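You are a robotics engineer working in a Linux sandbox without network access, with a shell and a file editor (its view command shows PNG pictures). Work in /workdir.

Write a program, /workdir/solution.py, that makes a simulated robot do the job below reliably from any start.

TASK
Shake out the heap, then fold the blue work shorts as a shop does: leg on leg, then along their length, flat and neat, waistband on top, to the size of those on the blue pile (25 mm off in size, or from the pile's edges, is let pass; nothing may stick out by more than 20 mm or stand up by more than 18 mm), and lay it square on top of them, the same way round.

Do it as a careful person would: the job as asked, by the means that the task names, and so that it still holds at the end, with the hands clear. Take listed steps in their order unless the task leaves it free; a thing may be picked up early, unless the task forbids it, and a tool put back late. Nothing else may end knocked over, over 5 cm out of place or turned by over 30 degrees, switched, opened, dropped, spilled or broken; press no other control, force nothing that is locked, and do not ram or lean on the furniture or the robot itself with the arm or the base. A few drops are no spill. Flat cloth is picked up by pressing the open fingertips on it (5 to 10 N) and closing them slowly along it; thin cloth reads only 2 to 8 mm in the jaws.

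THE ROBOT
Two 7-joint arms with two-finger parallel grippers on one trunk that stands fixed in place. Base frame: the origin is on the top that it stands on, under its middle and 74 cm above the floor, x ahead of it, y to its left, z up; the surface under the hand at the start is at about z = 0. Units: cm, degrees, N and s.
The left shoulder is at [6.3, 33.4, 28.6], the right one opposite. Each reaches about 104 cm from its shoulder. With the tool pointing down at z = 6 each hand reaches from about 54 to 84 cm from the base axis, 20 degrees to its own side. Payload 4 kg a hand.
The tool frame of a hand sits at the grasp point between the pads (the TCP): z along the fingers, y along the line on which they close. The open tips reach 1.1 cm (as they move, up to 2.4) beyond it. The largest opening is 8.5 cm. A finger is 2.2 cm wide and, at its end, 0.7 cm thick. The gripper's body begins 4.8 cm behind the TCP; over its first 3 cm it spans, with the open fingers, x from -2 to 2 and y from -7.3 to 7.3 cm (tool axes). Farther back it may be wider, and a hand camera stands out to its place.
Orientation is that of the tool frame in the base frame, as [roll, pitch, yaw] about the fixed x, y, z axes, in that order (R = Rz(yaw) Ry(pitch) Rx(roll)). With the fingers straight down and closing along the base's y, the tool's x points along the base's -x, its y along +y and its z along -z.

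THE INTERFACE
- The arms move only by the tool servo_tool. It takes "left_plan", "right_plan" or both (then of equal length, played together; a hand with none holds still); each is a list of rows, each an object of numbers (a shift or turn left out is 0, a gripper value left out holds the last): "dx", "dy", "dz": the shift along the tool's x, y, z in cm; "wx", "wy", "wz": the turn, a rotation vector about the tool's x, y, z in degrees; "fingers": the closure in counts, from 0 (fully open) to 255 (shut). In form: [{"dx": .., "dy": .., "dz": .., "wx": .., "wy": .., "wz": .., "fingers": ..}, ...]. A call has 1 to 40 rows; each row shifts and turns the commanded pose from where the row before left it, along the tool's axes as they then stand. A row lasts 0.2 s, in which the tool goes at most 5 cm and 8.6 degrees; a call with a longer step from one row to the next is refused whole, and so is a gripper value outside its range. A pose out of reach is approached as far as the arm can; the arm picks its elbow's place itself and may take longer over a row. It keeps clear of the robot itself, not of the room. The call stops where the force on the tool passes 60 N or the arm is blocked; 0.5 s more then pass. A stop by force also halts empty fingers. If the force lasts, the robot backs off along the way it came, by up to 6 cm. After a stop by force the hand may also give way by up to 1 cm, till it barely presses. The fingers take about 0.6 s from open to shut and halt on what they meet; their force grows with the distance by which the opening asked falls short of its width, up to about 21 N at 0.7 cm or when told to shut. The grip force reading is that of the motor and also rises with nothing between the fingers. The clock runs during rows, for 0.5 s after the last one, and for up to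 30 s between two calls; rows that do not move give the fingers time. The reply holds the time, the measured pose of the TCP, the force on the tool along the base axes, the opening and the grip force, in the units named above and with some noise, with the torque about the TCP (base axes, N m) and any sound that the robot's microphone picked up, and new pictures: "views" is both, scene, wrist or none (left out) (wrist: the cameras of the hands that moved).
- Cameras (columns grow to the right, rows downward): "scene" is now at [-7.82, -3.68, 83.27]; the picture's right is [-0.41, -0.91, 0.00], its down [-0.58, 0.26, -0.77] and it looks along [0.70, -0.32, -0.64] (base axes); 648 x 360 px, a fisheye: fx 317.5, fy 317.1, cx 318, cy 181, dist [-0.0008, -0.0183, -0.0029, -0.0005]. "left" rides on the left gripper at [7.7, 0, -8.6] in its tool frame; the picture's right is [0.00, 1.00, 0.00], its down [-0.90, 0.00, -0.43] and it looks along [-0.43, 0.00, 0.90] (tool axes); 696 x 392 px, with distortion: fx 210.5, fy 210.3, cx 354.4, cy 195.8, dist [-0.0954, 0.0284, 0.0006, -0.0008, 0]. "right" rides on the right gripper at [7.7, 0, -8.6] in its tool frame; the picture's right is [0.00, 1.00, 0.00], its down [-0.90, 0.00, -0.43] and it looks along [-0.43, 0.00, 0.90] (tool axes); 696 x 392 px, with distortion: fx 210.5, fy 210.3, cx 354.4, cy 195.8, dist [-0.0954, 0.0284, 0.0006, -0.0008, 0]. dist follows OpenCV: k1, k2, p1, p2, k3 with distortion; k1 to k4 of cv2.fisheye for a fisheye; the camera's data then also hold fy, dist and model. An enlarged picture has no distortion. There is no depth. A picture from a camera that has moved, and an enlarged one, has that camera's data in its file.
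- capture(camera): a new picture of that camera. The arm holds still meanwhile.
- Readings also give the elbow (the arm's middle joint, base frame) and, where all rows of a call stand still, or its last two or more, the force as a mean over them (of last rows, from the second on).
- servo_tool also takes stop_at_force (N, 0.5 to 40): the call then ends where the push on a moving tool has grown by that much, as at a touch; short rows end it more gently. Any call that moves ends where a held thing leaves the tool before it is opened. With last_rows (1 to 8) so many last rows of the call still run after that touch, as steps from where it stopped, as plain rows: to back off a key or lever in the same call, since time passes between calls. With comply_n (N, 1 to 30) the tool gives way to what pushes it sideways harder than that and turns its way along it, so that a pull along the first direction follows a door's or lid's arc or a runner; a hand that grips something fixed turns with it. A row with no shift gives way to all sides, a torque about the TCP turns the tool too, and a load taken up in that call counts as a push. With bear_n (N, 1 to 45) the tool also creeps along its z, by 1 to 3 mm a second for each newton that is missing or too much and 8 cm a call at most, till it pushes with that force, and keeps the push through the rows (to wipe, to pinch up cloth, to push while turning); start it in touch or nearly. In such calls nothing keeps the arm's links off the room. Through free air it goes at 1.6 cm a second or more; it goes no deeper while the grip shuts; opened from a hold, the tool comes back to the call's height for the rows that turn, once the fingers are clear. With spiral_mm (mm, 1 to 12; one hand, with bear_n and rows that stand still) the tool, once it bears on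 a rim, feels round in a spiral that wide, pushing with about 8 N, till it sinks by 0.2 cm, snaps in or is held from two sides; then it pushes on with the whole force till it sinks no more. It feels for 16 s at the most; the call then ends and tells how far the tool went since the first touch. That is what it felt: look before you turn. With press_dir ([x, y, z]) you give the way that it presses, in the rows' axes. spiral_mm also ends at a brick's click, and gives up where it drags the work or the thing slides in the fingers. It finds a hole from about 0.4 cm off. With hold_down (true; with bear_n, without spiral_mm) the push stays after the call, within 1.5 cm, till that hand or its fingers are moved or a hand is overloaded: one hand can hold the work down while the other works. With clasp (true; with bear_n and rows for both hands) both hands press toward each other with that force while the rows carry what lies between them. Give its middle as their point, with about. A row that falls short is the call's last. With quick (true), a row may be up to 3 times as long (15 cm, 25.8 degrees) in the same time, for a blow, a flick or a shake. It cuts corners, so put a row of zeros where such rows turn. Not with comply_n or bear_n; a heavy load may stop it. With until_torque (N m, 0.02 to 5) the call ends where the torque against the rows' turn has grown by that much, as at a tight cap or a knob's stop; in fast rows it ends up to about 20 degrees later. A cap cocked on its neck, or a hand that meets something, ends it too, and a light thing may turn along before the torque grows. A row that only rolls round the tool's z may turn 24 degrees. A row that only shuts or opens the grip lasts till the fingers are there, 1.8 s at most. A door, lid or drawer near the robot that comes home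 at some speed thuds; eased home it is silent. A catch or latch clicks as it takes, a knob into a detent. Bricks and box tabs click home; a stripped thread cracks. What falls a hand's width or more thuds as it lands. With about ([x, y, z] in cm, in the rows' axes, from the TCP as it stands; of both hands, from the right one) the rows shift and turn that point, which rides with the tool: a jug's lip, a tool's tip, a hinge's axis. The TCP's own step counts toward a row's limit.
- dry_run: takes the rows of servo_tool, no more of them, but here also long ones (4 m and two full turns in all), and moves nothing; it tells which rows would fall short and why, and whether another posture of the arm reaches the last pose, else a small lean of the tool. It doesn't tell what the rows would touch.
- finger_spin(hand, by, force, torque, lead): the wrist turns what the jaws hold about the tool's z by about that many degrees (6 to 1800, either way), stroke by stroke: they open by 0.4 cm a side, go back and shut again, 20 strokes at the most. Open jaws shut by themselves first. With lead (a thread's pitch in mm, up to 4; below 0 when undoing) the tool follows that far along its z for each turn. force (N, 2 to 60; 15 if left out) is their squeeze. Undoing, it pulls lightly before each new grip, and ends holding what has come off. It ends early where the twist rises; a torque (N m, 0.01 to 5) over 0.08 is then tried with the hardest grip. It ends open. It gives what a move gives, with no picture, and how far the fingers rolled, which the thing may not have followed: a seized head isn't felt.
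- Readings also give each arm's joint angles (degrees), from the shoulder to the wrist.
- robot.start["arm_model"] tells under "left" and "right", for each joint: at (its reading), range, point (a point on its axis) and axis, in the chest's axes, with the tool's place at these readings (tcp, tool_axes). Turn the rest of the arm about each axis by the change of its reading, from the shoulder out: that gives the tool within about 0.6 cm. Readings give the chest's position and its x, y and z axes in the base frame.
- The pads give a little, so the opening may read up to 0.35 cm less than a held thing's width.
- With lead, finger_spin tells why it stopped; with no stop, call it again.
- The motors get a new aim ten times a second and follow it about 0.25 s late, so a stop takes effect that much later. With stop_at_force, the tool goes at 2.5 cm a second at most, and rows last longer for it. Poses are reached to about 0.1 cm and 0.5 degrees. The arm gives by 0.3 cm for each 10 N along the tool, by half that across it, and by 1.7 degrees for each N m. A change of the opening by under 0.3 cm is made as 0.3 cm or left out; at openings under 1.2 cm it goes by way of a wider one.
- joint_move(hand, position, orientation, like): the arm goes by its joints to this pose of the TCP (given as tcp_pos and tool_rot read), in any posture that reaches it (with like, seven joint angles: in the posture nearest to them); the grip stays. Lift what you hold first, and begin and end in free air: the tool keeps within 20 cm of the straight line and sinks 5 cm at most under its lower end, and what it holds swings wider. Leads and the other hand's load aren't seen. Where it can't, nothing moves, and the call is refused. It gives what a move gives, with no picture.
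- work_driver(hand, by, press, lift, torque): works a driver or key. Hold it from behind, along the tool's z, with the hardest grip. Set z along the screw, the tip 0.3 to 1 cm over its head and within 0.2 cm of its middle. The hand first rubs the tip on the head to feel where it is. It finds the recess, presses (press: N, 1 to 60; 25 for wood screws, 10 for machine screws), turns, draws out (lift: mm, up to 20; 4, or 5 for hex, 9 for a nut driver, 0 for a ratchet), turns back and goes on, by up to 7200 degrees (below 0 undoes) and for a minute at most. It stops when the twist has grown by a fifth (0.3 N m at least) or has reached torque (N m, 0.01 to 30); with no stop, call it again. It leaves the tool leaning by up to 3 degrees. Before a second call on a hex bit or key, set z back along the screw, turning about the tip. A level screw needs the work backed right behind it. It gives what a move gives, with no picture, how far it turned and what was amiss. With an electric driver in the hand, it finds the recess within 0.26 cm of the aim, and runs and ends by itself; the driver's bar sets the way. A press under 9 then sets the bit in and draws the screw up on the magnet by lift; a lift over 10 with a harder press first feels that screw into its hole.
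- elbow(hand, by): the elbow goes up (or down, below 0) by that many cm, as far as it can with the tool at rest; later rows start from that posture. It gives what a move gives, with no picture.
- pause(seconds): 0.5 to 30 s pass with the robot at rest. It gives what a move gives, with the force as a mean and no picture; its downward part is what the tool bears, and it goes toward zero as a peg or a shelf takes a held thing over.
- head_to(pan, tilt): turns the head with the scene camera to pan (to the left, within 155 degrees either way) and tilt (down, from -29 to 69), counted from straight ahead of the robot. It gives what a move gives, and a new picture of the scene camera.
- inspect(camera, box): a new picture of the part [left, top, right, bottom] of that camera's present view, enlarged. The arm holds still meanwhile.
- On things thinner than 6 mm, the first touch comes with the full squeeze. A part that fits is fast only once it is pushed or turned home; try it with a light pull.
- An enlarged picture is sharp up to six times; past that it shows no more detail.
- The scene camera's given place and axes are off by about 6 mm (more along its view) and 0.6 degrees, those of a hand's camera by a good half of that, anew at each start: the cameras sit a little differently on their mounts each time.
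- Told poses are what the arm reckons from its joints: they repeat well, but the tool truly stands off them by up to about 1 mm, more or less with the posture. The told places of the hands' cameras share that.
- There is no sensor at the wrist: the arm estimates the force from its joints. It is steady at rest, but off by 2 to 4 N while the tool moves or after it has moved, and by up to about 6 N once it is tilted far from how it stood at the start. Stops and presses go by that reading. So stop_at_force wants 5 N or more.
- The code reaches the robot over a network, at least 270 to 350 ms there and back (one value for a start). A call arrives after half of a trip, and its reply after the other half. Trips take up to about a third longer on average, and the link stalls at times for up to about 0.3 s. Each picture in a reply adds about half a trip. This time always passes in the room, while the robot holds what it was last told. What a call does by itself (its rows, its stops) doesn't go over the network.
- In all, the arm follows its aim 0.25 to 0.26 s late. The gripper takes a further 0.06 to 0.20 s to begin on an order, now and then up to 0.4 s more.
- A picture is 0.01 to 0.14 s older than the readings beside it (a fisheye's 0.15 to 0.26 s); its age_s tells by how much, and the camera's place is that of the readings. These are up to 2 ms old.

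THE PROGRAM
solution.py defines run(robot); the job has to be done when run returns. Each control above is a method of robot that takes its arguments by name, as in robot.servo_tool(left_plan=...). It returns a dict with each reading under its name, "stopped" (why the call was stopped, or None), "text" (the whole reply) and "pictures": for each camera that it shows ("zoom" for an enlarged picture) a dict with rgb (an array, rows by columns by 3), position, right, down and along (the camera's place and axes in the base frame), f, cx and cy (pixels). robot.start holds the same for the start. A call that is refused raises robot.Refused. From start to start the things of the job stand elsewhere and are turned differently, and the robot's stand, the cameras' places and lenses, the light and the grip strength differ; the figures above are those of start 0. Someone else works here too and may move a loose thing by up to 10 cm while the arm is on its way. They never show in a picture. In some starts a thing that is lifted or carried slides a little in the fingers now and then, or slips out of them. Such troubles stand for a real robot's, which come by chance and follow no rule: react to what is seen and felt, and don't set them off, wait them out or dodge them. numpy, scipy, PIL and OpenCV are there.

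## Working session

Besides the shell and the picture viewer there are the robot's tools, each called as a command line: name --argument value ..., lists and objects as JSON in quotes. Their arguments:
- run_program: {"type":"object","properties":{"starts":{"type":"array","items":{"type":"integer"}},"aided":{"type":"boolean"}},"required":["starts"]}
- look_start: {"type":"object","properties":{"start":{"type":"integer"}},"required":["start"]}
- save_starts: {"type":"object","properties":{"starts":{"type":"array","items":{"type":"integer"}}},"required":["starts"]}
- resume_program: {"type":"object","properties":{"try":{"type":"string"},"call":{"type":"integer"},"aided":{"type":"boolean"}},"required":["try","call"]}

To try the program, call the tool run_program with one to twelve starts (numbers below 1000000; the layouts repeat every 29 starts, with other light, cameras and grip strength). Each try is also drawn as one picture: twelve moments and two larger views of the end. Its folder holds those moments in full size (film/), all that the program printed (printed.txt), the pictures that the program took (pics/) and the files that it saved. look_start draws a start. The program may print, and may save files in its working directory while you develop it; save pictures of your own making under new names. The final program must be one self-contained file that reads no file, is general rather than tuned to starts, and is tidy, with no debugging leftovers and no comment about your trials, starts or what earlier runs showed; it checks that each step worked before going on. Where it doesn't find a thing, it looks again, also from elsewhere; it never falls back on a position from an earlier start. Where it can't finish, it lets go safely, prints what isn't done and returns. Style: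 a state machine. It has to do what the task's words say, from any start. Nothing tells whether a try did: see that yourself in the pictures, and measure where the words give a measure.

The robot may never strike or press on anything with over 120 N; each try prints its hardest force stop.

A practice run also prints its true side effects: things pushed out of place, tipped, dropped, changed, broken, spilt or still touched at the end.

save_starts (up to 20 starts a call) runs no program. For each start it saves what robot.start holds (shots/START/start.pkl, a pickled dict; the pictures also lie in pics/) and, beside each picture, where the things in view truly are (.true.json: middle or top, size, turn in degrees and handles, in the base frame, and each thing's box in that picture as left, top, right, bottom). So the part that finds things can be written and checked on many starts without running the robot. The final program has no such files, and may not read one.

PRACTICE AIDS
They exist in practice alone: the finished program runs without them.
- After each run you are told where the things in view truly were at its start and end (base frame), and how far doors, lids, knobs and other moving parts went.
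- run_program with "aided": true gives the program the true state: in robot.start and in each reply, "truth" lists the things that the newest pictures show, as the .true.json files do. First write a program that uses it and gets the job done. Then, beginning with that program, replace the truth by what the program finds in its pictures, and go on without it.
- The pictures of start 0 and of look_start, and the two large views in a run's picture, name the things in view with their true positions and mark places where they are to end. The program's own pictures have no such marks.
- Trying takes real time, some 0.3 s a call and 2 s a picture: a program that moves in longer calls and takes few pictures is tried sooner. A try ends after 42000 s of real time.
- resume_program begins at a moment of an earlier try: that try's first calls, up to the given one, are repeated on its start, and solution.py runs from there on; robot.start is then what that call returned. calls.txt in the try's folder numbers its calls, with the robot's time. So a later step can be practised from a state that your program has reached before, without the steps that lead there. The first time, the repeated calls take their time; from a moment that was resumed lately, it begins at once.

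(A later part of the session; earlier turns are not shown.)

```bash
cd /workdir && cat src/c_eye.py src/d_plan.py
```

```text
# ---------------------------------------------------------------- seeing

class View:
    """One picture seen from above: where it shows cloth, and what it can't show.

    Dark rods cover what lies behind them; behind white ones, only what is dark counts as cloth.
    """

    def __init__(self, picture, tone, z, dark_rods, white_rods=()):
        self.picture, self.z = picture, z
        self.light = np.log(picture["rgb"].astype("f4").mean(-1) + 10)
        blue, seen = plan_blueness(picture, z)
        post = (GRID[..., 0] < 12) & (abs(GRID[..., 1]) < 40)
        self.covered = ~seen | post | shadow(picture, dark_rods, z)
        self.hidden = self.covered | shadow(picture, white_rods, z)
        bluish = (blue > tone - 0.075) & (blue < tone + 0.1) & ~self.covered
        light, sure = self.light_at(GRID), bluish & ~self.hidden
        dark = light < (np.median(light[sure]) + 0.35 if sure.any() else 0)
        bluish = opened(sure | bluish & dark, 0.5)
        self.cloth = grown(opened(bluish & (blue > tone - 0.04), 0.5), 1.0) & bluish

    def light_at(self, points):
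        return sample(self.picture, self.light, lifted(points, self.z))[0]

    def cloth_at(self, points):
        return value_at(self.cloth.astype("f4"), points) > 0.5

    def seam(self, line, normals, offsets):
        """How plainly a thin dark seam runs beside a line, for each of its points and each offset."""
        step, rim = offsets[1] - offsets[0], 14
        wider = offsets[0] + step * np.arange(-rim, len(offsets) + rim)
        strip = self.light_at(line[:, None] + wider[:, None] * normals[:, None])
        along, across = np.meshgrid(RES * np.arange(-10, 11), step * np.arange(-rim, rim + 1), indexing="ij")
        best = 0
        for slope in np.arange(-0.16, 0.17, 0.08):
            x = (across - slope * along) / 0.15
            kernel = (x * x - 1) * np.exp(-x * x / 2 - along ** 2 / 3.4)
            kernel -= kernel.mean(1, keepdims=True)
            best = np.maximum(best, cv2.filter2D(strip, -1, 2 * kernel / abs(kernel).sum()))
        return best[:, rim:-rim]


class Eye:
    """The cameras, and what they have found of the table and the pile."""

    TILT = 52

    def __init__(self, robot, arms):
        self.robot, self.arms = robot, arms
        self.error = np.zeros(6)
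        self.pile = None

    def aim(self, pan):
        self.wide = self.arms.read(self.robot.head_to(pan=pan, tilt=self.TILT))["pictures"]["scene"]

    def enlarged(self, camera, wide, points):
        """A new picture of the part of a camera's wide one that holds the points."""
        pixels, _ = project(wide, np.asarray(points, float))
        size = wide["rgb"].shape[1::-1]
        box = np.r_[np.clip(pixels.min(0), 0, np.subtract(size, 20)), np.clip(pixels.max(0), 20, size)]
        reply = self.robot.inspect(camera=camera, box=[int(edge) for edge in box])
        seen_truth(reply)  #DEV
        return reply["pictures"]["zoom"]

    def calibrate(self):
        """Finds how the head camera sits, by looking at the shut jaws in known places."""
        sightings = []
        for x, y, z in ((34, 15, 12), (54, 24, 16)):
            poses = {}
            for hand in HANDS:
                tip = np.array([x, y * SIDE[hand], z], float)
                away = unit((tip - self.wide["position"])[:2])
                poses[hand] = np.r_[tip, bearing(away), -25 * away]
            self.arms.move(poses, poses, poses, fingers=255)
            for hand in HANDS:
                close = self.enlarged("scene", self.wide, poses[hand][:3] + 7 * np.r_[np.eye(3), -np.eye(3)])
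                sightings.append(find_pads(close, self.arms.tcp(hand), self.arms.axes(hand)))
        sightings = [pair for pair in sightings if pair is not None]
        if sightings:
            self.error = camera_error(self.wide, sightings)
        log('calib', len(sightings), self.error.round(2))  #DEV

    def survey(self):
        """Finds the table and the colour of the cloth."""
        self.backdrop = corrected(self.wide, self.error)
        wood, self.tone = tones(self.backdrop)
        hidden = self.head_view(self.wide, 0).hidden
        self.table = filled(find_table(self.backdrop, wood, hidden))
        self.on_wood = depth(self.table)
        self.in_sight = depth(self.table & ~hidden)

    def head_view(self, picture, z):
        return View(corrected(picture, self.error), self.tone, z, self.arms.grippers(), self.arms.links())

    def view(self, z=0.5):
        """A new view of the whole table."""
        reply = self.robot.capture(camera="scene")
        seen_truth(reply)  #DEV
        return self.head_view(reply["pictures"]["scene"], z)

    def around(self, points, margin, z=0.5):
        """A new, enlarged view of some places."""
        points = np.reshape(points, (-1, 1, 2)) + margin * np.r_[np.eye(2), -np.eye(2)]
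        return self.head_view(self.enlarged("scene", self.wide, lifted(points.reshape(-1, 2), 0)), z)

    def from_hand(self, point, z):
        """A view of some cloth from above, by the camera of the nearer hand."""
        arms = self.arms
        hand = min(HANDS, key=lambda hand: dist(point, shoulder(hand)[:2]))
        out = bearing(point - shoulder(hand)[:2])
        pose = min((aloft(hand, point - back * heading(out), 35, out) for back in range(0, 26, 2)),
                   key=lambda pose: dist(pose[:2] + (35 - z) * np.tan(np.radians(pose[4:])), point))
        arms.move(*arms.swing(arms.lift(20, [hand]), {hand: pose}), {hand: pose}, fingers=0)
        wide = self.robot.capture(camera=hand)["pictures"][hand]
        picture = self.enlarged(hand, wide, lifted(point + 25 * heading(np.arange(0, 360, 30)).T, z))
        tone = float(np.median(plan_blueness(picture, z)[0][dist(GRID, point) < 5]))
        view = View(picture, tone, z, arms.fingers(hand))
        arms.withdraw([hand])
        return view

    def search(self, find, z):
        """What find(view) finds, if need be with the head turned aside; or None."""
        found = find(self.view(z))
        for pan in (-25, 25):
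            if found is None:
                self.aim(pan)
                found = find(self.view(z))
                self.aim(0)
        return found

    def pieces(self, mask, least):
        """The parts of a mask that lie on the table, largest first."""
        return [part for part in blobs(mask, least) if area(part & self.table) > 0.3 * area(part)]

    def pile_in(self, view):
        """The pile's centre and angle, if some piece of cloth in a view has its outline; or None."""
        parts = self.pieces(view.cloth & ~view.hidden, 250)
        if self.pile is not None:
            parts = [part for part in parts if dist(GRID[part].mean(0), self.pile[0]) < 16]
        misfit, centre, angle = find_pile(view.picture, parts, view.hidden)
        log('pile', round(misfit, 3), np.round(centre, 1), round(angle, 1))  #DEV
        return (centre, angle) if misfit < 0.16 else None

    def note_pile(self, pile):
        self.pile = pile
        shape = placed(FOLDED, *pile)
        self.pile_top = filled(shape)
        self.pile_mask = grown(self.pile_top | filled(cast(self.wide, lifted(shape, PILE_TOP), 0)), 1.5)
        self.off_pile = -depth(self.pile_mask)
        self.room = np.minimum(self.in_sight, self.off_pile)

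    def find_pile(self):
        """Looks for the pile with the head, and else with a hand over each piece of cloth."""
        pile = self.search(self.pile_in, PILE_TOP)
        if pile is None:
            for part in self.pieces(self.view(PILE_TOP).cloth, 250):
                pile = pile or self.pile_in(self.from_hand(GRID[part].mean(0), PILE_TOP))
        if pile is None:
            raise Setback("the pile isn't in sight")
        self.note_pile(pile)

    def look_at_pile(self):
        """Looks closely where the pile now is; the hands must be free."""
        view = self.around([self.pile[0]], 30, PILE_TOP)
        pile = self.pile_in(view)
        if pile is None or area(self.pile_top & view.hidden) > 0.08 * area(self.pile_top):
            view = self.from_hand((pile or self.pile)[0], PILE_TOP)
            pile = self.pile_in(view) or pile
            show('pile', view, None, poly=placed(FOLDED, *(pile or self.pile)), z=PILE_TOP)  #DEV
        if pile is not None:
            self.note_pile(pile)

    def pile_moved(self, view):
        """Whether a view shows bare table where the pile was, and the pile elsewhere; that place is then noted."""
        bare = opened(self.pile_top & ~view.cloth & ~view.hidden, 1.2)
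        pile = self.pile_in(view) if area(bare) > 50 else None
        if pile is None or abs(wrap(pile[1] - self.pile[1])) > 45 or dist(pile[0], self.pile[0]) < 2:
            return False
        self.note_pile(pile)
        return True

    def free(self, points, margin):
        """Whether points all lie on the table, in sight and off the pile."""
        return bool(np.all(value_at(self.in_sight, points) > margin - 1.5)
                    and np.all(value_at(self.off_pile, points) > margin))

    def shorts_in(self, view):
        """The largest piece of cloth beside the pile in a view, or None."""
        beside = view.cloth & ~self.pile_mask
        parts = self.pieces(opened(beside, 0.75), 25)
        return binary_fill_holes(grown(parts[0], 1.0) & beside) if parts else None

    def shorts(self, view):
        """The shorts in a view, as far as they lie beside the pile."""
        mask = self.shorts_in(view)
        if mask is None:
            raise Setback("the shorts aren't where they were laid")
        return mask

    def shorts_uncut(self, view):
        """The shorts in a view, together with the pile if they touch it."""
        beside = self.shorts(view)
        return binary_fill_holes(max(blobs(opened(view.cloth, 0.75), 20), key=lambda part: area(part & beside)))

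    def hanging_length(self, view, hand):
        """How far the cloth hangs down from a hand, seen on an upright plane through it."""
        picture, (x, y, top) = view.picture, self.arms.poses[hand][:3]
        across = heading(bearing((x, y) - picture["position"][:2]) + 90)
        heights, offsets = np.arange(8, top - 22, 0.5), np.arange(-12, 12.1, 0.5)
        plane = np.array([lifted((x, y) + offsets[:, None] * across, z) for z in heights])
        now, before = (sample(p, blueness(p), plane)[0] for p in (picture, self.backdrop))
        behind = cast(picture, plane, 0)
        wood = (value_at(self.on_wood, behind) > 1) & (behind[..., 0] < CORNER[0])
        cloth = ((abs(now - self.tone) < 0.06) & (wood | (before < now - 0.05))
                 & (value_at(self.off_pile, behind) > 0))
        rows = np.flatnonzero(cv2.erode(cloth.astype("u1"), np.ones((3, 3))).any(1))
        return float(top - heights[rows[0]]) if len(rows) else 28.0


# ---------------------------------------------------------------- reading the shorts

class Spot:
    """A frame on the table in which the shorts lie, or are to lie."""

    def __init__(self, origin, angle, cost=0.0):
        self.origin, self.angle, self.cost = origin, float(angle), cost
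        self.way = heading(angle)

    def at(self, u, v):
        return placed(np.stack(np.broadcast_arrays(u, v), -1), self.origin, self.angle)

    def local(self, points):
        return local(points, self.origin, self.angle)


def between(corners):
    """The middle of the line between corners by hand, the angle that is square to it, and its length."""
    left, right = corners["left"], corners["right"]
    return (left + right) / 2, bearing(left - right) - 90, dist(left, right)


def front(points, along):
    """The middling least first coordinate of the points, over steps along the second axis."""
    return float(np.median([points[abs(points[:, 1] - v) < 0.3, 0].min(initial=99) for v in along]))


def tail_grip(mask, way, keen, light=False):
    """A pinch at the corner of the cloth that points a given way; a light one takes the top layer alone.

    A right-angled corner counts as lying keen cm farther out than it does.
    """
    kernel = disc(4).astype("f4")
    cover = cv2.filter2D(mask.astype("f4"), -1, kernel / kernel.sum())
    points = GRID[mask]
    apex = points[(points @ way - 4 * keen * np.maximum(cover[mask], 0.2)).argmax()]
    inward = unit(points[dist(points, apex) < 6].mean(0) - apex)
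    inset, opening = (3.6, LIGHT_PINCH) if light else (2.4, 6.0)
    return Grip(apex + inset * inward, bearing(inward), opening)


class Band:
    """The longest straight piece of waistband, known by its seam, along the border of some cloth.

    The cloth runs on from it roughly along the given angle. It is whole if it
    ends in corners that are the waist's width apart.
    """

    def __init__(self, view, mask, ignored, angle):
        rim, normals = border(mask)
        plain = median_filter(view.seam(rim, normals, np.arange(3.2, 6.1, 0.08)).max(1), 9, mode="wrap")
        marked = (plain > 0.035) & (value_at((ignored | grown(view.covered, 2)).astype("f4"), rim) < 0.5)
        best = np.zeros(len(rim), bool)
        for way in heading(angle + np.arange(-40, 41, 5)).T:
            facing = marked & (normals @ way > 0.88)
            for u in np.unique(np.round(rim[facing] @ way)):
                best = max(best, facing & (abs(rim @ way - u) < 2), key=np.sum)
        self.length = float(dist(rim, np.roll(rim, 1, 0))[best].sum())
        self.corners, self.whole = {}, False
        log('band', round(self.length, 1))  #DEV
        if self.length < 8:
            return
        facing = np.degrees(np.arctan2(normals[:, 1], normals[:, 0]))
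        turn = wrap(np.roll(facing, -10) - np.roll(facing, 10))
        way, points, turns = unit(normals[best].mean(0)), GRID[mask], []
        for hand in HANDS:
            out = SIDE[hand] * heading(bearing(way) + 90)
            end = (np.where(best, rim @ out, -np.inf).argmax() + np.arange(-24, 25)) % len(rim)
            sharpest = end[turn[end].argmax()]
            near = points[dist(points, rim[sharpest]).argsort()[:150]]
            self.corners[hand] = near[(near @ (out - way)).argmax()]
            turns.append(turn[sharpest])
        self.middle, self.angle, width = between(self.corners)
        least = WAIST - (3.1 if min(turns) > 48 else 1.1)
        self.whole = self.length > 20 and least < width < WAIST + 2.6
        log('  width %.1f turns %s off %.0f whole %s' % (width, np.round(turns), wrap(self.angle - angle), self.whole))  #DEV


def waist_corners(mask, spot):
    """The corners by hand of a waistband that was let go at a spot's origin; or None."""
    points, corners = spot.local(GRID[mask]), {}
    for hand in HANDS:
        near = points[dist(points, (-1.3, SIDE[hand] * (WAIST / 2 - 0.5))) < 4]
        if not len(near):
            return None
        corners[hand] = spot.at(*near[(near @ (-1, SIDE[hand])).argmax()])
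    return corners


def band_seam(view, spot):
    """How plain the seam across a halved waist is, and how far from the spot's origin its two ends run."""
    vs, us = np.arange(3, 15.1, RES), np.arange(1.5, 12, 0.08)
    plain = view.seam(spot.at(0, vs), np.tile(spot.way, (len(vs), 1)), us)
    plain = cv2.dilate(plain, np.ones((1, 5)))
    return max((np.median(plain[np.arange(len(vs)), np.linspace(a, b, len(vs)).round().astype(int)]), us[a], us[b])
               for a in range(0, len(us), 2) for b in range(max(a - 40, 0), min(a + 41, len(us)), 2))


def gap_at(view, spot, u, v):
    """The middle and the width of the bare wood that lies near v across a spot at u."""
    vs = v + np.arange(-12, 12.1, RES)
    cloth = view.cloth_at(spot.at(u, vs))
    bare = vs[~cloth & (abs(vs - v) < 4)]
    if len(bare) < 2:
        return v, 0.0
    inside = bare[abs(bare - v).argmin()]
    right, left = vs[cloth & (vs < inside)].max(initial=vs[0]), vs[cloth & (vs > inside)].min(initial=vs[-1])
    return (right + left) / 2, left - right


def leg_ends(view, spot):
    """Where the gap between two open legs runs, and how far from the waist each ends beside it; or None."""
    v, width = gap_at(view, spot, 36, 0)
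    if not 0 < width < 13 or abs(v) > 4 or gap_at(view, spot, 21, v)[1] > 0:
        return None
    us, ends = np.arange(36, 52, RES), []
    for side in (-1, 1):
        lanes = v + side * (width / 2 + np.arange(2.5, 5.6, 0.5))
        bare = ~view.cloth_at(spot.at(us[:, None], lanes))
        ends.append(float(np.median(us[np.r_[bare[:-1], [lanes == lanes]].argmax(0)])))
    return v, ends


# ---------------------------------------------------------------- where to work

SPOTS = np.stack(np.meshgrid(np.arange(14, 86.0, 1.5), np.arange(-63, 66.0, 1.5)), -1).reshape(-1, 2)


@functools.lru_cache(maxsize=None)
def lean_table(z):
    """The outward lean that the tips need at a height, by distance from the shoulder and way of leaning."""
    amounts = np.arange(-60, 81.0, 2)
    tips = shoulder("left") * [1, 1, 0] + lifted(np.arange(0.5, 130)[:, None] * [1, 0], z)
    leans = heading(np.arange(0, 91, 5)).T[:, None] * amounts[:, None]
    costs = 30 * posture("left", tips[:, None, None], leans)[0] + abs(amounts)
    return np.minimum(costs.min(-1), 150) * np.sign(amounts[costs.argmin(-1)] + 0.1)


def lean_needed(hand, points, z, yaw):
    """The lean of a hand at points; given a yaw, it may lean only along that."""
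    d = points - shoulder(hand)[:2]
    out = np.degrees(np.arctan2(d[:, 1], d[:, 0]))
    off = 0 * out if yaw is None else wrap(yaw - out, 180)
    amount = lean_table(z)[np.minimum(np.hypot(*d.T), 129).astype(int), np.round(abs(off) / 5).astype(int)]
    return (amount * heading(out + off)).T


def effort(hand, points, z=1, yaw=None):
    """The cost of having a hand at points."""
    lean, (x, y) = np.hypot(*lean_needed(hand, points, z, yaw).T), points.T
    ease = (lean / 16) ** 2 if yaw is not None else (lean / (26 + 0.4 * z)) ** 4
    return (ease + 0.5 * short_of(dist(points, shoulder(hand)[:2]), 27)
            + short_of(dist(points, shoulder(OTHER[hand])[:2]), 22)
            + 0.2 * short_of(x, 22) + 2 * short_of(x, 17) + short_of(64, abs(y)))


def efforts(places, z=1, yaw=None):
    """The cost of having both hands at places by hand, with the arms clear of each other."""
    clear, wrists = [], []
    for hand in HANDS:
        root = shoulder(OTHER[hand])[:2]
        arm, tip = places[OTHER[hand]] - root, places[hand] - root
        clear.append(SIDE[hand] * (arm[:, 0] * tip[:, 1] - arm[:, 1] * tip[:, 0]) / (np.hypot(*arm.T) + 1e-9))
        wrists.append(places[hand] - HAND * np.radians(lean_needed(hand, places[hand], z, yaw)))
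    return (sum(effort(hand, places[hand], z, yaw) for hand in HANDS)
            + 1.5 * short_of(np.maximum(*clear), 18) + 1.5 * short_of(dist(*wrists), 16))


def abreast(at, u, span):
    return {hand: at(u, SIDE[hand] * span / 2) for hand in HANDS}


def endwise(at, v, waist_hand):
    """The hands' places on the shorts' middle line, one at the waist and one at the hems."""
    return {waist_hand: at(3.5, v), OTHER[waist_hand]: at(LENGTH - 3.2, v)}


def best_spots(cost, angles):
    """For each angle the spot with the least cost(at, angle); at(u, v) is that point of each choice."""
    spots = []
    for angle in angles:
        costs = cost(lambda u, v: SPOTS + placed((u, v), (0, 0), angle), angle)
        spots.append(Spot(SPOTS[costs.argmin()], angle, costs.min()))
    return spots


def turning(a, b):
    turn = abs(wrap(a - b))
    return 0.01 * turn + 0.05 * short_of(60, turn) + 0.5 * short_of(110, turn)


class Plan:
    """Where each step is done: on bare wood, in sight and in easy reach."""

    def __init__(self, eye):
        self.eye = eye
        self.tail = {hand: min(best_spots(functools.partial(self.tail_cost, hand),
                                          SIDE[hand] * np.arange(0, 131, 10)), key=lambda spot: spot.cost)
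                     for hand in HANDS}
        angles = np.arange(-110, 111, 5)
        band = [(-lag, v) for lag in (28, 32, 36) for v in (-19, -9, 0, 9, 19)]
        pairs = best_spots(functools.partial(self.pair_cost, band), angles)
        choices = []
        for hand in HANDS:
            halves = best_spots(functools.partial(self.halved_cost, hand), angles)
            for wide in best_spots(functools.partial(self.open_cost, hand), angles):
                def total(spot):
                    return spot.cost + turning(spot.angle, wide.angle)
                pair, halved = min(pairs, key=total), min(halves, key=total)
                choices.append((wide.cost + total(pair) + total(halved), hand, pair, wide, halved))
        _, self.waist_hand, self.pair, self.open, self.halved = min(choices, key=lambda choice: choice[0])
        log('plan', self.waist_hand, *[(s.origin.round().tolist(), s.angle, round(float(s.cost), 1)) for s in (*self.tail.values(), self.pair, self.open, self.halved)])  #DEV

    def tight(self, points, margin):
        return short_of(value_at(self.eye.room, points), margin)

    def overhang(self, points, margin):
        return short_of(value_at(self.eye.on_wood, points), margin)

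    def near_pile(self, points, margin):
        return short_of(value_at(self.eye.off_pile, points), margin)

    def tail_cost(self, holder, at, angle):
        """The shorts hang over the origin and are trailed along the first axis."""
        eye = np.asarray(self.eye.wide["position"])[:2]
        start, tail, end = at(0, 0), at(14, 0), at(TRAIL_PATH[-1][0], 0)
        behind = sum(self.near_pile(eye + k * (start - eye), 5) for k in (1.2, 1.4, 1.6))
        return (self.tight(at(4, 0), 8) + 2 * self.tight(tail, 9) + self.tight(tail, 12) + self.tight(at(24, 0), 8)
                + 0.3 * behind + self.overhang(at(30, 0), 10) + 0.1 * self.overhang(end, 0)
                + 0.2 * self.near_pile(at(34, 0), 6)
                + effort(holder, start, 79) + efforts({holder: end, OTHER[holder]: tail}, 30)
                + effort(OTHER[holder], tail, 1, angle) + short_of(tail[:, 0], 30) + short_of(start[:, 0], 28)
                + 0.02 * abs(angle - 70 * SIDE[holder]))

    def pair_cost(self, marks, at, angle):
        """The hands end abreast of the origin; what hangs from them lands behind it, on the marks."""
        lands = 8 * sum(self.tight(at(u, v), 4.5) for u, v in marks) / len(marks)
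        lands += 0.08 * sum(self.near_pile(at(-18, v), 0) for v in (-18, 0, 18))
        lag = -np.mean(marks, axis=0)[0]
        regrips = sum(efforts({hand: at(-34, 12 * SIDE[hand]), OTHER[hand]: at(0, -26 * SIDE[hand])})
                      for hand in HANDS)
        return (lands + sum(0.3 * self.overhang(at(0, v), -4) for v in (-26, 26)) + self.overhang(at(0, 0), 5)
                + efforts(abreast(at, 0, 52), 10) + efforts(abreast(at, -PAIR_PATH[0][0], 52), 50)
                + efforts(abreast(at, -lag, 33), 1, angle) + 0.3 * regrips)

    def pair_for(self, marks):
        """The best spot for cloth that is known to land on these marks."""
        spot = min(best_spots(functools.partial(self.pair_cost, marks), np.arange(-70, 71, 10)),
                   key=lambda spot: spot.cost + turning(spot.angle, self.open.angle))
        log('pair', np.round(np.mean(marks, 0)), spot.origin, spot.angle, round(spot.cost, 1))  #DEV
        return spot

    def open_cost(self, waist_hand, at, angle):
        """The origin is the middle of the waistband; the legs lie along the first axis."""
        lands = (sum(self.tight(at(1, v), 3) for v in (-19, -10, 0, 10, 19))
                 + sum(2 * self.tight(at(LENGTH - 1, v), 3) + self.tight(at(28, v / 2), 4) for v in (-7, 7))
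                 + sum(0.3 * self.overhang(at(u, v), -3) + 0.15 * self.near_pile(at(u, v), -2)
                       for u in (25, 43) for v in (-27, -16, 16, 27)))
        lands += sum(2 * self.near_pile(at(u, v), 3) for u in (0, 4, 7) for v in (-16.5, 16.5))
        return (lands + 0.5 * efforts(abreast(at, 2, 31), 1, angle) + efforts(abreast(at, OPEN_PATH[0][0], 31), 46)
                + efforts(endwise(at, 0, waist_hand), 1, angle))

    def halved_cost(self, waist_hand, at, angle):
        """The origin is the waist end of the middle fold; the side seams lie to the left."""
        lands = (sum(2 * self.tight(at(u, v), 2.5) for u, v in ((0, 0), (0, 19), (13, 0), (13, 22), (26, 0), (26, 26)))
                 + sum(0.3 * self.tight(at(u, v), 1.5) + 0.7 * self.tight(at(u, v), -5) + self.near_pile(at(u, v), -1)
                       for u in (36, LENGTH) for v in (2, 15, 28))
                 + sum(0.4 * self.near_pile(at(u, v), 0) for u, v in ((4, 27), (13, 30), (22, 32), (38, 34))))
        return (lands + 0.7 * efforts(endwise(at, 0, waist_hand), 1, angle)
                + efforts(endwise(at, 32, waist_hand), 30)
                + efforts({"left": at(CROSS_FOLD, 24), "right": at(CROSS_FOLD, 2.5)}, 1, angle + 90)
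                + turning(angle, self.eye.pile[1] - 90))
```

```bash
cd /workdir && cat src/d_job.py src/z_dev.py src/variants.py
```

```text
# ---------------------------------------------------------------- the job

# Trailing the shorts from one hand: its way along, and the height of their lowest corner if it hung free.
TRAIL_PATH = [(0, 3), (14, -1), (30, -8), (45, -17), (55, -27)]

# Ways of laying hanging cloth: the hands' distance before the end, and their height.
PAIR_PATH = [(44, 44), (31, 38), (19, 29), (8, 19), (0, 11)]
OPEN_PATH = [(50, 46.5), (38, 40), (26, 30), (8, 7), (0, 1.5)]
HALVED_PATH = [(31, 32), (27, 27), (20, 22.5), (9, 13.5), (4.5, 5.5), (0, 1.3)]
FOLD_PATH = [(35, 27), (28, 22.5), (21, 17.5), (13, 12.5), (4, 5), (0, 1.8)]
SHORT_FOLD_PATH = [(30, 27), (25, 22.5), (19.5, 17.5)] + FOLD_PATH[3:]
PAIR_SPANS = (52, 44)

# The shorts, leg on leg: first axis from the waist to the hems, second axis from
# the middle fold to the side seams.
HALVED = np.array([(0, 0), (0, 18.5), (4, 18.5), (26, 26.3), (45.5, 29), (45.5, 3), (26, 0)])
CROSS_FOLD = 26.0       # from the waist, at the side seams
FOLD_PINCHES = [(3.0, 5.2), (4.5, 5.8), (6.0, 6.6)]     # try by try: inset from the fold's ends, and opening
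FOLDED_WIDTH = 30.4

# How thick a pinch reads that holds both legs: side by side at the hems, and leg on leg.
TWO_HEMS, TWO_LEGS = 0.33, 0.425

# Where the folded shorts are patted, in the axes of HALVED: waistband, middle fold, cross fold, side seam.
PATS = [(2.3, 19.5), (2.3, 17.5), (2.3, 15.5), (2.3, 3), (2.3, 1), (8, 1.5), (14, 1.5), (19, 1.5),
        (23, 1.5), (23.2, 4.5), (23.5, 9), (23.8, 14), (24.1, 19), (24.4, 23.5), (24.6, 26.5),
        (19, 24.5), (13.5, 22.5), (15, 28.5), (9, 28.5), (8, 20), (14, 12), (14, 8.5), (14, 5), (2.3, 2)]
PATS2 = [(2.3, 13), (2.3, 10.5), (2.3, 8), (2.3, 5.5), (5, 1.5), (11, 1.5), (16.5, 1.5), (21, 3.5), (23.3, 6.7), (23.6, 11.5),  #DEV
         (24, 16.5), (24.2, 21.3), (21.5, 26), (16, 24), (12, 26), (9, 23.5), (5.5, 18), (8, 14), (8, 9), (8, 5), (19, 7), (19, 13), (19, 19)]  #DEV

TIME_LIMIT = 1000       # s; after that the shorts aren't shaken out again
FULL_ROUND = 220        # s, about, from the heap to the pile
MOST_SETBACKS = 12


class Job:
    """The states of the job. Each does one step or checks one, and names the next."""

    def __init__(self, robot):
        self.arms = Arms(robot)
        self.eye = Eye(robot, self.arms)
        self.random = np.random.default_rng(0)
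        self.plan = None
        self.light_tries = 0        # pinches that are to take the top leg alone, off shorts that lie leg on leg
        self.undone = "the shorts aren't folded"

    def time_for(self, seconds):
        return self.arms.reply["time"] + seconds < VAR['limit']

    def look_round(self):
        """Finds the table and the pile, and chooses where to work."""
        arms, eye = self.arms, self.eye
        arms.home()
        eye.aim(0)
        eye.calibrate()
        arms.withdraw(fingers=0)
        eye.survey()
        eye.find_pile()
        eye.look_at_pile()
        self.plan = Plan(eye)
        return self.take_heap

    # -------------------------------------------------------- shaking out

    def take_heap(self):
        """Pinches the shorts, however they lie, near one of their ends."""
        arms, eye = self.arms, self.eye
        mask = eye.search(eye.shorts_in, 1.5)
        if mask is None:
            raise Setback("the shorts aren't in sight")
        inner = depth(mask)
        places = GRID[(inner > min(2.2, 0.7 * inner.max())) & (eye.on_wood > 2)]
        if not len(places):
            raise Setback("the shorts lie at the table's edge")
        offsets = places - GRID[mask].mean(0)
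        merit = np.hypot(*offsets.T) + 0.27 * offsets @ heading(self.random.uniform(0, 360))
        if self.light_tries:
            merit = 2 * offsets @ heading(self.plan.halved.angle + self.random.uniform(25, 50))
        costs = {hand: effort(hand, places) - merit for hand in HANDS}
        hand = min(HANDS, key=lambda hand: costs[hand].min() + 0.02 * dist(places.mean(0), shoulder(hand)[:2]))
        place = places[costs[hand].argmin()]
        note('heap %s %s area %d' % (hand, place, area(mask)))  #DEV
        opening = LIGHT_PINCH if self.light_tries else 8.0
        self.light_tries = max(self.light_tries - 1, 0)
        arms.pinch({hand: Grip(place, bearing(place - shoulder(hand)[:2]), opening)}, over=0.3)
        return self.held_by(hand)

    def held_by(self, hand):
        """Starts a round of shaking out from one hand."""
        self.arms.check_hold([hand])
        self.holder, self.tails, self.misses, self.light_tries = hand, 0, 0, 0
        return self.shake_out

    def over_tail(self, u, z):
        return {self.holder: aloft(self.holder, self.plan.tail[self.holder].at(u, 0), z, self.tail_yaw)}

    def shake_out(self):
        """Shakes the shorts from one hand, and sees how far down they hang."""
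        arms, eye, holder = self.arms, self.eye, self.holder
        if not self.time_for(0):
            return self.give_up
        spot, other = self.plan.tail[holder], OTHER[holder]
        self.tail_yaw = bearing(spot.origin - shoulder(holder)[:2]) + SIDE[holder] * self.random.uniform(0, 60)
        arms.move(arms.lift(22), {**arms.lift(40, [holder]), other: arms.rest_pose(other)},
                  self.over_tail(0, 79), step=8)
        arms.shake([holder], 10)
        arms.check_hold([holder])
        view = eye.view(PILE_TOP)
        if eye.pile_moved(view):
            self.plan = Plan(eye)
            return self.shake_out
        self.length = eye.hanging_length(view, holder)
        note('hang L %.1f' % self.length); tell()  #DEV
        return self.take_tail

    def take_tail(self):
        """Trails the shorts over the table, and pinches their lowest corner with the other hand."""
        arms, eye, holder = self.arms, self.eye, self.holder
        picker, spot = OTHER[holder], self.plan.tail[holder]
        length = self.length + min(((66 if self.tails else 59) - self.length) / 2, 5) - 4 * (self.misses % 3)
        arms.move(*[self.over_tail(u, length + z) for u, z in TRAIL_PATH], step=6)
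        if arms.twisted(holder):
            arms.unwind(holder, arms.poses[holder])
        arms.check_hold([holder])
        view = eye.around([spot.at(6, 0), spot.at(24, 0)], 22)
        mask = eye.shorts_in(view)
        if mask is not None:
            light = self.length < 46 and self.tails > 0 and self.misses % 2 == 0
            grips = choose_yaws({picker: tail_grip(mask, -spot.way, 2.5, light)})
            show('tail', view, mask, [], grips)  #DEV
            if eye.free(grips[picker].place, 2):
                arms.pinch(grips)
        if not arms.holds(picker):
            self.misses += 1
            return self.shake_out
        self.tails, self.misses = self.tails + 1, 0
        if self.length > 51 or self.tails > 2:
            self.pickers = [picker]
            return self.held_by_both()
        arms.move(arms.lift(12, [picker]))
        arms.let_go([holder])
        self.holder = picker
        return self.shake_out

    def held_by_both(self):
        """Starts the tries at spreading the shorts with a new pair of grips."""
        self.pair_spot, self.spans, self.shifted = self.plan.pair, list(PAIR_SPANS), False
        return self.lay_pair

    def lay_pair(self):
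        """Spreads the shorts by two far corners. These are both hems once the waistband lands last."""
        arms, spot, span = self.arms, self.pair_spot, self.spans[0]
        if not self.time_for(0):
            return self.give_up
        hold = Hold(arms, np.clip(arms.span(), 24, min(span, 44)), yaw=-90)
        hold.carry(abreast(spot.at, -PAIR_PATH[0][0], span), 54)
        hold.stretch(span + 2, 2)
        arms.shake()
        hold.lay(spot.origin, spot.way, PAIR_PATH)
        return self.check_pair

    def check_pair(self):
        """Looks for the waistband where the cloth landed last."""
        arms, eye, spot = self.arms, self.eye, self.pair_spot
        view = eye.around([spot.at(-24, 14), spot.at(-24, -14)], 24)
        near_hands = spot.local(GRID)[..., 0] > -10
        band = Band(view, eye.shorts_uncut(view), eye.pile_mask | near_hands, spot.angle)
        self.apex = tail_grip(eye.shorts(view), -spot.way, 5)
        show('pair', view, eye.shorts_uncut(view), list(band.corners.values()), {'left': self.apex})  #DEV
        found = band.length > 16 and abs(wrap(band.angle - spot.angle)) < 30
        if band.whole:
            marks = spot.local(np.linspace(*band.corners.values(), 5))
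        elif found:
            marks = np.c_[np.full(5, spot.local(band.middle)[0]), np.linspace(-19, 19, 5)]
        else:
            marks = spot.local([self.apex.place])
        free = eye.free(spot.at(*marks.T), 0.6 if len(marks) > 1 else 2)
        if band.whole and free:
            arms.let_go()
            self.corners, self.open_lays, self.regrips = band.corners, 0, 0
            return self.lay_open
        if not free and not self.shifted:
            if len(marks) == 1 and value_at(eye.off_pile, self.apex.place) < 3:
                marks = np.r_[marks, marks + 9 * unit(spot.local(eye.pile[0]) - marks[0])]
            self.pair_spot, self.shifted = self.plan.pair_for(marks), True
            return self.lay_pair
        if found and len(self.spans) > 1:
            self.spans.pop(0)
            self.pair_spot = self.plan.pair_for(marks - (3, 0))
            return self.lay_pair
        return self.take_apex

    def take_apex(self):
        """One hand gives up its corner for the one that landed farthest behind."""
        arms, place = self.arms, self.apex.place
        hands = sorted(HANDS, key=lambda hand: (self.pickers[-2:] == [hand] * 2, dist(place, arms.xy(hand))))
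        able = [hand for hand in hands if dist(place, arms.xy(OTHER[hand])) > 22
                and efforts({hand: place[None], OTHER[hand]: arms.xy(OTHER[hand])[None]}) < 10]
        log('apex', hands, able)  #DEV
        if not able or len(self.pickers) > 4 or not self.eye.free(place, 2):
            return self.recover
        arms.let_go(able[:1])
        arms.pinch(choose_yaws({able[0]: self.apex}))
        arms.check_hold()
        self.pickers.append(able[0])
        return self.held_by_both()

    def lay_open(self):
        """Shakes the shorts out by the corners of the waistband and lays them open."""
        arms, spot, (middle, angle, width) = self.arms, self.plan.open, between(self.corners)
        self.open_lays += 1
        grips = {hand: Grip(placed((2.3, SIDE[hand] * (width / 2 - 1.9)), middle, angle), angle + 90, 4.6)
                 for hand in HANDS}
        arms.pinch(choose_yaws(grips, abreast(spot.at, 2, 31)))
        arms.check_hold()
        hold = Hold(arms, arms.span() + np.clip(WAIST - width - 0.6, 0, 1.5))
        hold.carry(abreast(spot.at, OPEN_PATH[0][0] - 1, 31), 53)
        arms.shake(stroke=7)
        side_look(self, 'whang')  #DEV
        hold.lay(spot.at(1, 0), -spot.way, OPEN_PATH)
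        hold.release(-1.5 * spot.way, 4.0)
        arms.withdraw()
        return self.check_open

    def check_open(self):
        """The waistband must lie straight, and both legs drawn out to their length."""
        eye, spot = self.eye, self.plan.open
        view = eye.around([spot.at(u, v) for u in (8, 38) for v in (-14, 14)], 16)
        mask = eye.shorts_uncut(view)
        band = Band(view, mask, eye.pile_mask, spot.angle)
        self.corners = band.corners if band.whole else waist_corners(mask, spot)
        show('open', view, mask, list((self.corners or {}).values()))  #DEV
        if self.corners is None:
            raise Setback("the waistband isn't where it was laid")
        middle, angle, width = between(self.corners)
        edge = front(local(GRID[mask], middle, angle), np.arange(-3, 3.1, 0.5))
        self.lying = Spot(placed((edge, 0), middle, angle), angle)
        middle, ends = leg_ends(view, self.lying) or (0, [0, 0])
        log('NOTE ends', round(middle, 1), ends, 'w %.1f' % width)  #DEV
        leeway = 0.5 * (self.open_lays - 1)
        straight = band.length > 20 and abs(width - WAIST) < 2.8 + leeway
        if straight and min(ends) > LENGTH - 3.1 - leeway and np.ptp(ends) < 2.3 + leeway:
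            self.slack = np.clip(LENGTH - 1.2 - np.mean(ends), 0, 1.2)
            self.hem, self.strokes = (min(np.mean(ends), min(ends) + 0.5) - 3.1, middle), 0
            return self.check_gap(view)
        if self.open_lays > 3:
            raise Setback("the shorts won't lie straight")
        return self.lay_open

    # -------------------------------------------------------- folding

    def check_gap(self, view):
        """The legs must lie so close that one open hand takes both."""
        u, v = self.hem
        v, self.gap = gap_at(view, self.lying, u, v)
        self.hem = u, v
        log('NOTE gap %.1f at %.1f %.1f' % (self.gap, u, v))  #DEV
        if self.gap < 4.3 or self.strokes > 1:
            return self.take_middle
        rows = [(row, *gap_at(view, self.lying, row, v)) for row in np.arange(u, 29, -0.5)]
        self.stroke = min(rows, key=lambda row: abs(row[2] - 6.0))
        return self.close_gap

    def close_gap(self):
        """Strokes the legs towards each other."""
        arms, lying, (u, v, gap) = self.arms, self.lying, self.stroke
        hand = OTHER[self.plan.waist_hand]
        self.strokes += 1
        stroke = Grip(lying.at(u, v), lying.angle, 8.5, rest=max(2.5, 9.2 - gap))
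        arms.pinch(choose_yaws({hand: stroke}), force=6)
        arms.withdraw([hand], fingers=closure(stroke.rest + 0.7))
        view = self.eye.around([lying.at(36, 0)], 20)
        show('gap', view, view.cloth)  #DEV
        return self.check_gap(view)

    def take_middle(self):
        """Pinches the middle of the waistband with one hand, and both legs' inner hems with the other."""
        lying, waist_hand, (u, v) = self.lying, self.plan.waist_hand, self.hem
        more = 0.9 * (self.regrips % 2) + 0.4 * (self.regrips // 2)
        grips = {waist_hand: Grip(lying.at(3.8 + more, 0), lying.angle, 5.0 + more),
                 OTHER[waist_hand]: Grip(lying.at(u - more, v), lying.angle,
                                         np.clip(self.gap + 5.2 + more, 5.5, 8.5))}
        if self.arms.grasp(choose_yaws(grips, endwise(self.plan.halved.at, 0, waist_hand)), TWO_HEMS, force=8):
            self.regrips = 0
            return self.lay_halved
        self.regrips += 1
        if self.regrips > 3:
            raise Setback("one hand can't get hold of both legs")
        return self.take_middle if self.regrips % 2 else self.check_open

    def lay_halved(self):
        """Hangs the shorts by their middle line, so that leg meets leg, and lays them flat."""
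        arms, spot = self.arms, self.plan.halved
        hold = Hold(arms, arms.span() + 0.7 + self.slack)
        hold.carry(endwise(spot.at, HALVED_PATH[0][0] - 8, self.plan.waist_hand), 38)
        note('carried')  #DEV
        arms.shake(stroke=7)
        side_look(self, 'hhang')  #DEV
        if not arms.both_hold(TWO_HEMS):
            raise Setback("a leg slipped out of the fingers")
        way = heading(spot.angle - 90)
        hold.lay(spot.at(LENGTH / 2, 2), way, HALVED_PATH)
        hold.release(4.5 * way, 3.5)
        arms.withdraw()
        return self.check_halved

    def check_halved(self):
        """The outline must be that of one leg, with the waistband square across its end."""
        eye, spot = self.eye, self.plan.halved
        view = eye.around(placed(HALVED, spot.origin, spot.angle), 9)
        mask = eye.shorts(view)
        guesses = [np.r_[spot.at(u, v), spot.angle + turn]
                   for u, v, turn in itertools.product((-3, 0, 3), (-4, -1, 2), (-6, 0, 6))]
        misfit, origin, angle = fit_outline(HALVED, mask, view.covered | eye.pile_mask, guesses)
        points = local(GRID[mask], origin, angle)
        corner = front(points, np.arange(3, 16, 0.5)), front(points[:, ::-1], np.arange(3, 26, 0.5))
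        self.lying, self.points = Spot(placed(corner, origin, angle), angle), points - corner
        plain, *seam = band_seam(view, self.lying)
        log('NOTE halved %.3f' % misfit, origin.round(1), round(angle, 1), 'area', round(area(mask)), 'seam', np.round([plain, *seam], 3))  #DEV
        show('halved', view, mask, [], None, placed(HALVED, origin, angle))  #DEV
        neat = misfit < 0.135 and spot.local(origin)[1] < 4 and plain > 0.03 and np.ptp(seam) < 2.6
        if misfit > 0.25 or not neat and self.time_for(FULL_ROUND):
            self.light_tries = 2
            raise Setback("leg doesn't lie on leg")
        eye.look_at_pile()
        return self.take_cross_fold

    def take_cross_fold(self):
        """Pinches both ends of the cross fold, which slants so that the folded shorts get the pile's width."""
        lying, points = self.lying, self.points
        line = points[abs(points[:, 0] - CROSS_FOLD) < 1.2, 1]
        ends = {"left": np.percentile(line, 99.5), "right": np.percentile(line, 0.5)}
        outward = points @ (0.3, 1)
        hem = points[outward > np.percentile(outward, 99.8)].mean(0)
        slant = np.clip((FOLDED_WIDTH + 0.9 - hem[1]) / (2 * max(hem[0] - CROSS_FOLD, 8)), 0, 0.08)
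        inset, opening = FOLD_PINCHES[self.regrips]
        marks = {hand: (CROSS_FOLD + slant * (v - 24), v - inset * SIDE[hand]) for hand, v in ends.items()}
        log('fold', np.round(list(ends.values()), 1), hem.round(1), slant.round(3))  #DEV
        centre, angle = self.eye.pile
        self.goal = Spot(placed((-FOLDED_WIDTH / 2, 13.4), centre, angle), angle - 90)
        self.places = {hand: self.goal.at(u - 1.5, v) for hand, (u, v) in marks.items()}
        grips = {hand: Grip(lying.at(*mark), lying.angle + 90 - np.degrees(slant), opening)
                 for hand, mark in marks.items()}
        if self.arms.grasp(choose_yaws(grips, self.places), TWO_LEGS, over=0.4, force=9):
            return self.lay_on_pile
        self.regrips += 1
        if self.regrips == len(FOLD_PINCHES):
            self.light_tries = 2
            raise Setback("the hands can't get hold of both legs")
        return self.take_cross_fold

    def lay_on_pile(self):
        """Lifts the shorts by their cross fold and lays them on the pile, waistband on top."""
        arms, places = self.arms, self.places
        hold = Hold(arms, arms.span() + 0.2)
        way = heading(bearing(places["left"] - places["right"]) - 90)
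        cramped = any(dist(places[hand] - FOLD_PATH[0][0] * way, shoulder(hand)[:2]) < 13 for hand in HANDS)
        path = SHORT_FOLD_PATH if cramped else FOLD_PATH
        hold.carry({hand: place - path[0][0] * way for hand, place in places.items()}, 37)
        note('carried')  #DEV
        arms.shake(stroke=5)
        side_look(self, 'fhang')  #DEV
        if not arms.both_hold(TWO_LEGS) and self.time_for(FULL_ROUND):
            raise Setback("a leg slipped out of the fingers")
        hold.lay((places["left"] + places["right"]) / 2, way, path, PILE_TOP)
        hold.release(1.5 * way, 3.5)
        self.undone = "the shorts don't lie neatly on the pile"
        arms.withdraw()
        final_look(self, 'placed')  #DEV
        return self.pat_flat

    def pat_flat(self, PATS=PATS):
        """Presses the folds and the waistband flat with the fingertips."""
        arms, goal = self.arms, self.goal
        places, yaw = goal.at(*np.transpose(PATS)), goal.angle + 90
        efforts_by_hand = np.array([effort(hand, places, 4, yaw) for hand in HANDS])
        main = efforts_by_hand.sum(1).argmin()
        others = efforts_by_hand[main] > efforts_by_hand[1 - main] + 4
        for hand, share in ((HANDS[main], places[~others]), (HANDS[1 - main], places[others])):
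            if len(share):
                grip = choose_yaws({hand: Grip(share.mean(0), yaw, 2.5)})[hand]
                arms.pat(hand, [level(hand, place, PILE_TOP + 0.15, grip.yaw) for place in share], grip.opening)
        if PATS is not PATS2: final_look(self, 'placed'); return self.pat_flat(PATS2)  #DEV
        return self.check_done

    def check_done(self):
        """Nothing may stick out over the pile, and the waistband must lie on top along its edge."""
        eye, (centre, angle) = self.eye, self.eye.pile
        view = eye.from_hand(centre, PILE_TOP + 1)
        mask = eye.pieces(opened(view.cloth, 0.5), 300)
        points = local(GRID[mask[0]], centre, angle) if mask else np.full((1, 2), 99.0)
        low, high = points.min(0), points.max(0)
        plain, *seam = band_seam(view, self.goal)
        log('NOTE done', low.round(1), high.round(1), 'seam', np.round([plain, *seam], 3))  #DEV
        show('done', view, mask[0] if mask else None, poly=placed([(-15.85, -13.9), (15.85, -13.9), (15.85, 13.9), (-15.85, 13.9)], centre, angle), z=4.2)  #DEV
        final_look(self, 'final')  #DEV
        inside = np.all(np.maximum(-low, high) < np.array(PILE_SIZE) / 2 + 2.3)
        if inside and plain > 0.03 and 1.8 < min(seam) and max(seam) < 7.3 and np.ptp(seam) < 3:
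            self.undone = None
            return None
        return self.take_back if self.time_for(FULL_ROUND) else self.give_up

    # -------------------------------------------------------- setbacks

    def take_back(self):
        """Takes badly folded shorts off the pile again, by the waistband or else by the cross fold."""
        arms = self.arms
        for mark, opening in (((3, 14), LIGHT_PINCH), ((3, 4), 5), ((20, 8), 5), ((20, 18), 6)):
            place = self.goal.at(*mark)
            hand = min(HANDS, key=lambda hand: effort(hand, place[None]))
            arms.pinch(choose_yaws({hand: Grip(place, self.goal.angle + 90, opening)}), over=PILE_TOP + 0.3)
            if arms.holds(hand):
                self.undone = "the shorts aren't folded"
                return self.held_by(hand)
            arms.withdraw([hand], fingers=closure(4))
        return self.give_up

    def single_hold(self):
        """Leaves the shorts to one hand at most and clears the other away. Returns the holder or None."""
        arms = self.arms

        def drawback(hand):
            return arms.width(hand) + 0.15 * (hand != arms.latest) + effort(hand, arms.xy(hand)[None], 20)[0] / 30

        holder = min(filter(arms.holds, HANDS), key=drawback, default=None)
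        free = [hand for hand in HANDS if hand != holder]
        arms.let_go(free)
        arms.play({hand: [raised(arms.poses[hand], z) for z in (4, 8, 12)] for hand in free})
        if holder is not None and dist(arms.xy(holder), arms.rest_pose(OTHER[holder])[:2]) < 35:
            arms.move(arms.lift(30, [holder]), {holder: aloft(holder, np.array([45, 0]), 45, arms.yaw(holder))})
        arms.home(free)
        if holder is not None and arms.twisted(holder):
            xy = arms.xy(holder)
            arms.unwind(holder, aloft(holder, xy, 40, bearing(xy - shoulder(holder)[:2])))
        return holder

    def recover(self):
        """Goes on from a hand that still holds the shorts, or else from the heap."""
        if self.plan is None:
            return self.look_round
        holder = self.single_hold()
        if not self.time_for(0):
            return self.give_up
        return self.take_heap if holder is None else self.held_by(holder)

    def give_up(self):
        """Lays down what a hand still holds, on bare wood, and clears the hands away."""
        arms = self.arms
        if self.plan is not None and any(arms.holds(hand) for hand in HANDS):
            self.holder = self.single_hold()
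            self.tail_yaw = arms.yaw(self.holder)
            arms.move(arms.lift(40, [self.holder]), self.over_tail(0, 70), self.over_tail(14, 35),
                      self.over_tail(14, 10), step=6)
        arms.let_go()
        arms.withdraw()
        return None


def run(robot):
    job = Job(robot)
    begin(job)  #DEV
    state, setbacks = job.look_round, 0
    while state is not None and setbacks < MOST_SETBACKS + 3:
        try:
            log('==', state.__name__)  #DEV
            job.arms.raise_elbows()
            state = state()
        except (Setback, robot.Refused) as setback:
            print("Setback:", setback)
            log('SETBACK', setback); note('setback')  #DEV
            setbacks += 1
            state = job.recover if setbacks < MOST_SETBACKS else job.give_up
        if state == job.give_up and VAR['quit']: return  #DEV
    if state is not None:
        job.arms.let_go()
    print("Not done: " + job.undone if job.undone else "The shorts lie folded on the pile.")


# ---- development hooks
import os, time, traceback
_D = {'n': 0, 't0': time.time(), 'truth': None, 'f': None}
def log(*a):
    _D['f'] = _D['f'] or open('log.txt', 'w'); _D['f'].write(' '.join(map(str, a)) + '\n'); _D['f'].flush()
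def seen_truth(reply):
    for t in reply.get('truth') or []:
        if t['name'] == 'blue work shorts': _D['truth'] = t
        if t['name'].startswith('folded') and t['centre'][2] > 1.8 and _D['job'].eye.pile:
            a = _D['job'].eye.pile[1]; _D['pile'] = np.array(t['centre'][:2]), a + wrap(t['yaw'] - a, 180)
def note(tag):
    L = _D['job'].arms.reply; P = _D['job'].arms.poses
    log(tag, 't', L['time'], 'cpu', round(time.time() - _D['t0']), *[f"| {h[0]} {P[h].round(1).tolist()} F{np.round(L[h+'_ft_force']).astype(int).tolist()} w{L[h+'_width']} J{np.round(L[h+'_joint angles']).astype(int).tolist()}".replace(', ', ',') for h in HANDS])
def tell():
    t = _D['truth']
    if t: log('   T', t['own_corners'], 'neck', t['neck'], 'top', t['top_z'], 'open', t['lies_open'], 'box', [c[:2] for c in t['corners']])
def show(tag, view, mask, pts=(), grips=None, poly=None, z=0.5):
    _D['n'] += 1; p = view.picture; S = 2
    G = cv2.resize(GRID.astype('f4'), None, fx=S, fy=S, interpolation=cv2.INTER_LINEAR)
    im, ok = sample(p, p['rgb'], lifted(G, z)); im = np.clip(im * (125 / np.median(im[ok])), 0, 255).astype('u1')
    c = lambda q: tuple(int(v) for v in cell(q) * S + 0.5)
    if mask is not None:
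        cv2.drawContours(im, [k * S for k in cv2.findContours(mask.astype('u1'), 0, 1)[0]], -1, (0, 200, 0), 1)
    for q in pts: cv2.circle(im, c(q), 4, (255, 0, 255), 1)
    for g in (grips or {}).values():
        q, yaw = g.place, g.yaw
        for s in (1, -1):
            m = q + s * g.opening / 2 * heading(yaw + 90); cv2.line(im, c(m - 1.1 * heading(yaw)), c(m + 1.1 * heading(yaw)), (255, 255, 255), 2)
    if poly is not None: cv2.polylines(im, [np.array([c(q) for q in poly])], True, (255, 80, 80), 1)
    if _D['truth']:
        for i, q in enumerate(_D['truth']['own_corners']): cv2.circle(im, c(q[:2]), 2, (255, 0, 0) if i < 2 else (255, 255, 0), -1)
    m = mask if mask is not None and mask.any() else filled(poly)
    mid = (GRID[m].min(0) + GRID[m].max(0)) / 2; x, y = c(mid); H = 280 if tag not in ('final', 'placed', 'pile', 'done') else 190
    im = cv2.copyMakeBorder(im, H, H, H, H, 0)[y:y + 2 * H, x:x + 2 * H]
    cv2.imwrite('v%02d_%s.jpg' % (_D['n'], tag), im[..., ::-1]); note('show ' + tag); tell()
def side_look(job, tag):
    a = job.arms; mid = (a.poses['left'][:3] + a.poses['right'][:3]) / 2 - [0, 0, 12]
    p = job.eye.enlarged('scene', job.eye.wide, mid + 24 * np.r_[np.eye(3), -np.eye(3)]); _D['n'] += 1
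    cv2.imwrite('v%02d_%s.jpg' % (_D['n'], tag), p['rgb'][..., ::-1]); note(tag); tell()
def final_look(job, tag):
    c, a = job.eye.pile; v = job.eye.around([c], 27, z=4.2)
    show(tag, v, None, poly=placed([(-15.85, -13.9), (15.85, -13.9), (15.85, 13.9), (-15.85, 13.9)], c, a), z=4.2)
    t = _D['truth']
    c, a = _D.get('pile') or (c, a)
    if t:
        log('FINAL', tag, 'own', local(np.array(t['own_corners'] + [t['neck']])[:, :2], c, a).round(1).tolist(), 'z', [q[2] for q in t['own_corners']], 'top', t['top_z'], 'quad', local(np.array(t['corners'])[:, :2], c, a).round(1).tolist())
VAR = {}
def begin(job):
    _D['job'] = job; st = int(os.getcwd().split('start')[-1]); job.random = np.random.default_rng(st)
    VAR.update(VARIANTS.get(st, VARIANTS['*'])); log('VAR', VAR)
_run = run
def run(robot):
    try: _run(robot)
    except Exception: log(traceback.format_exc()); raise
BASE = dict(limit=720, quit=1)
VARIANTS = {'*': BASE}
```

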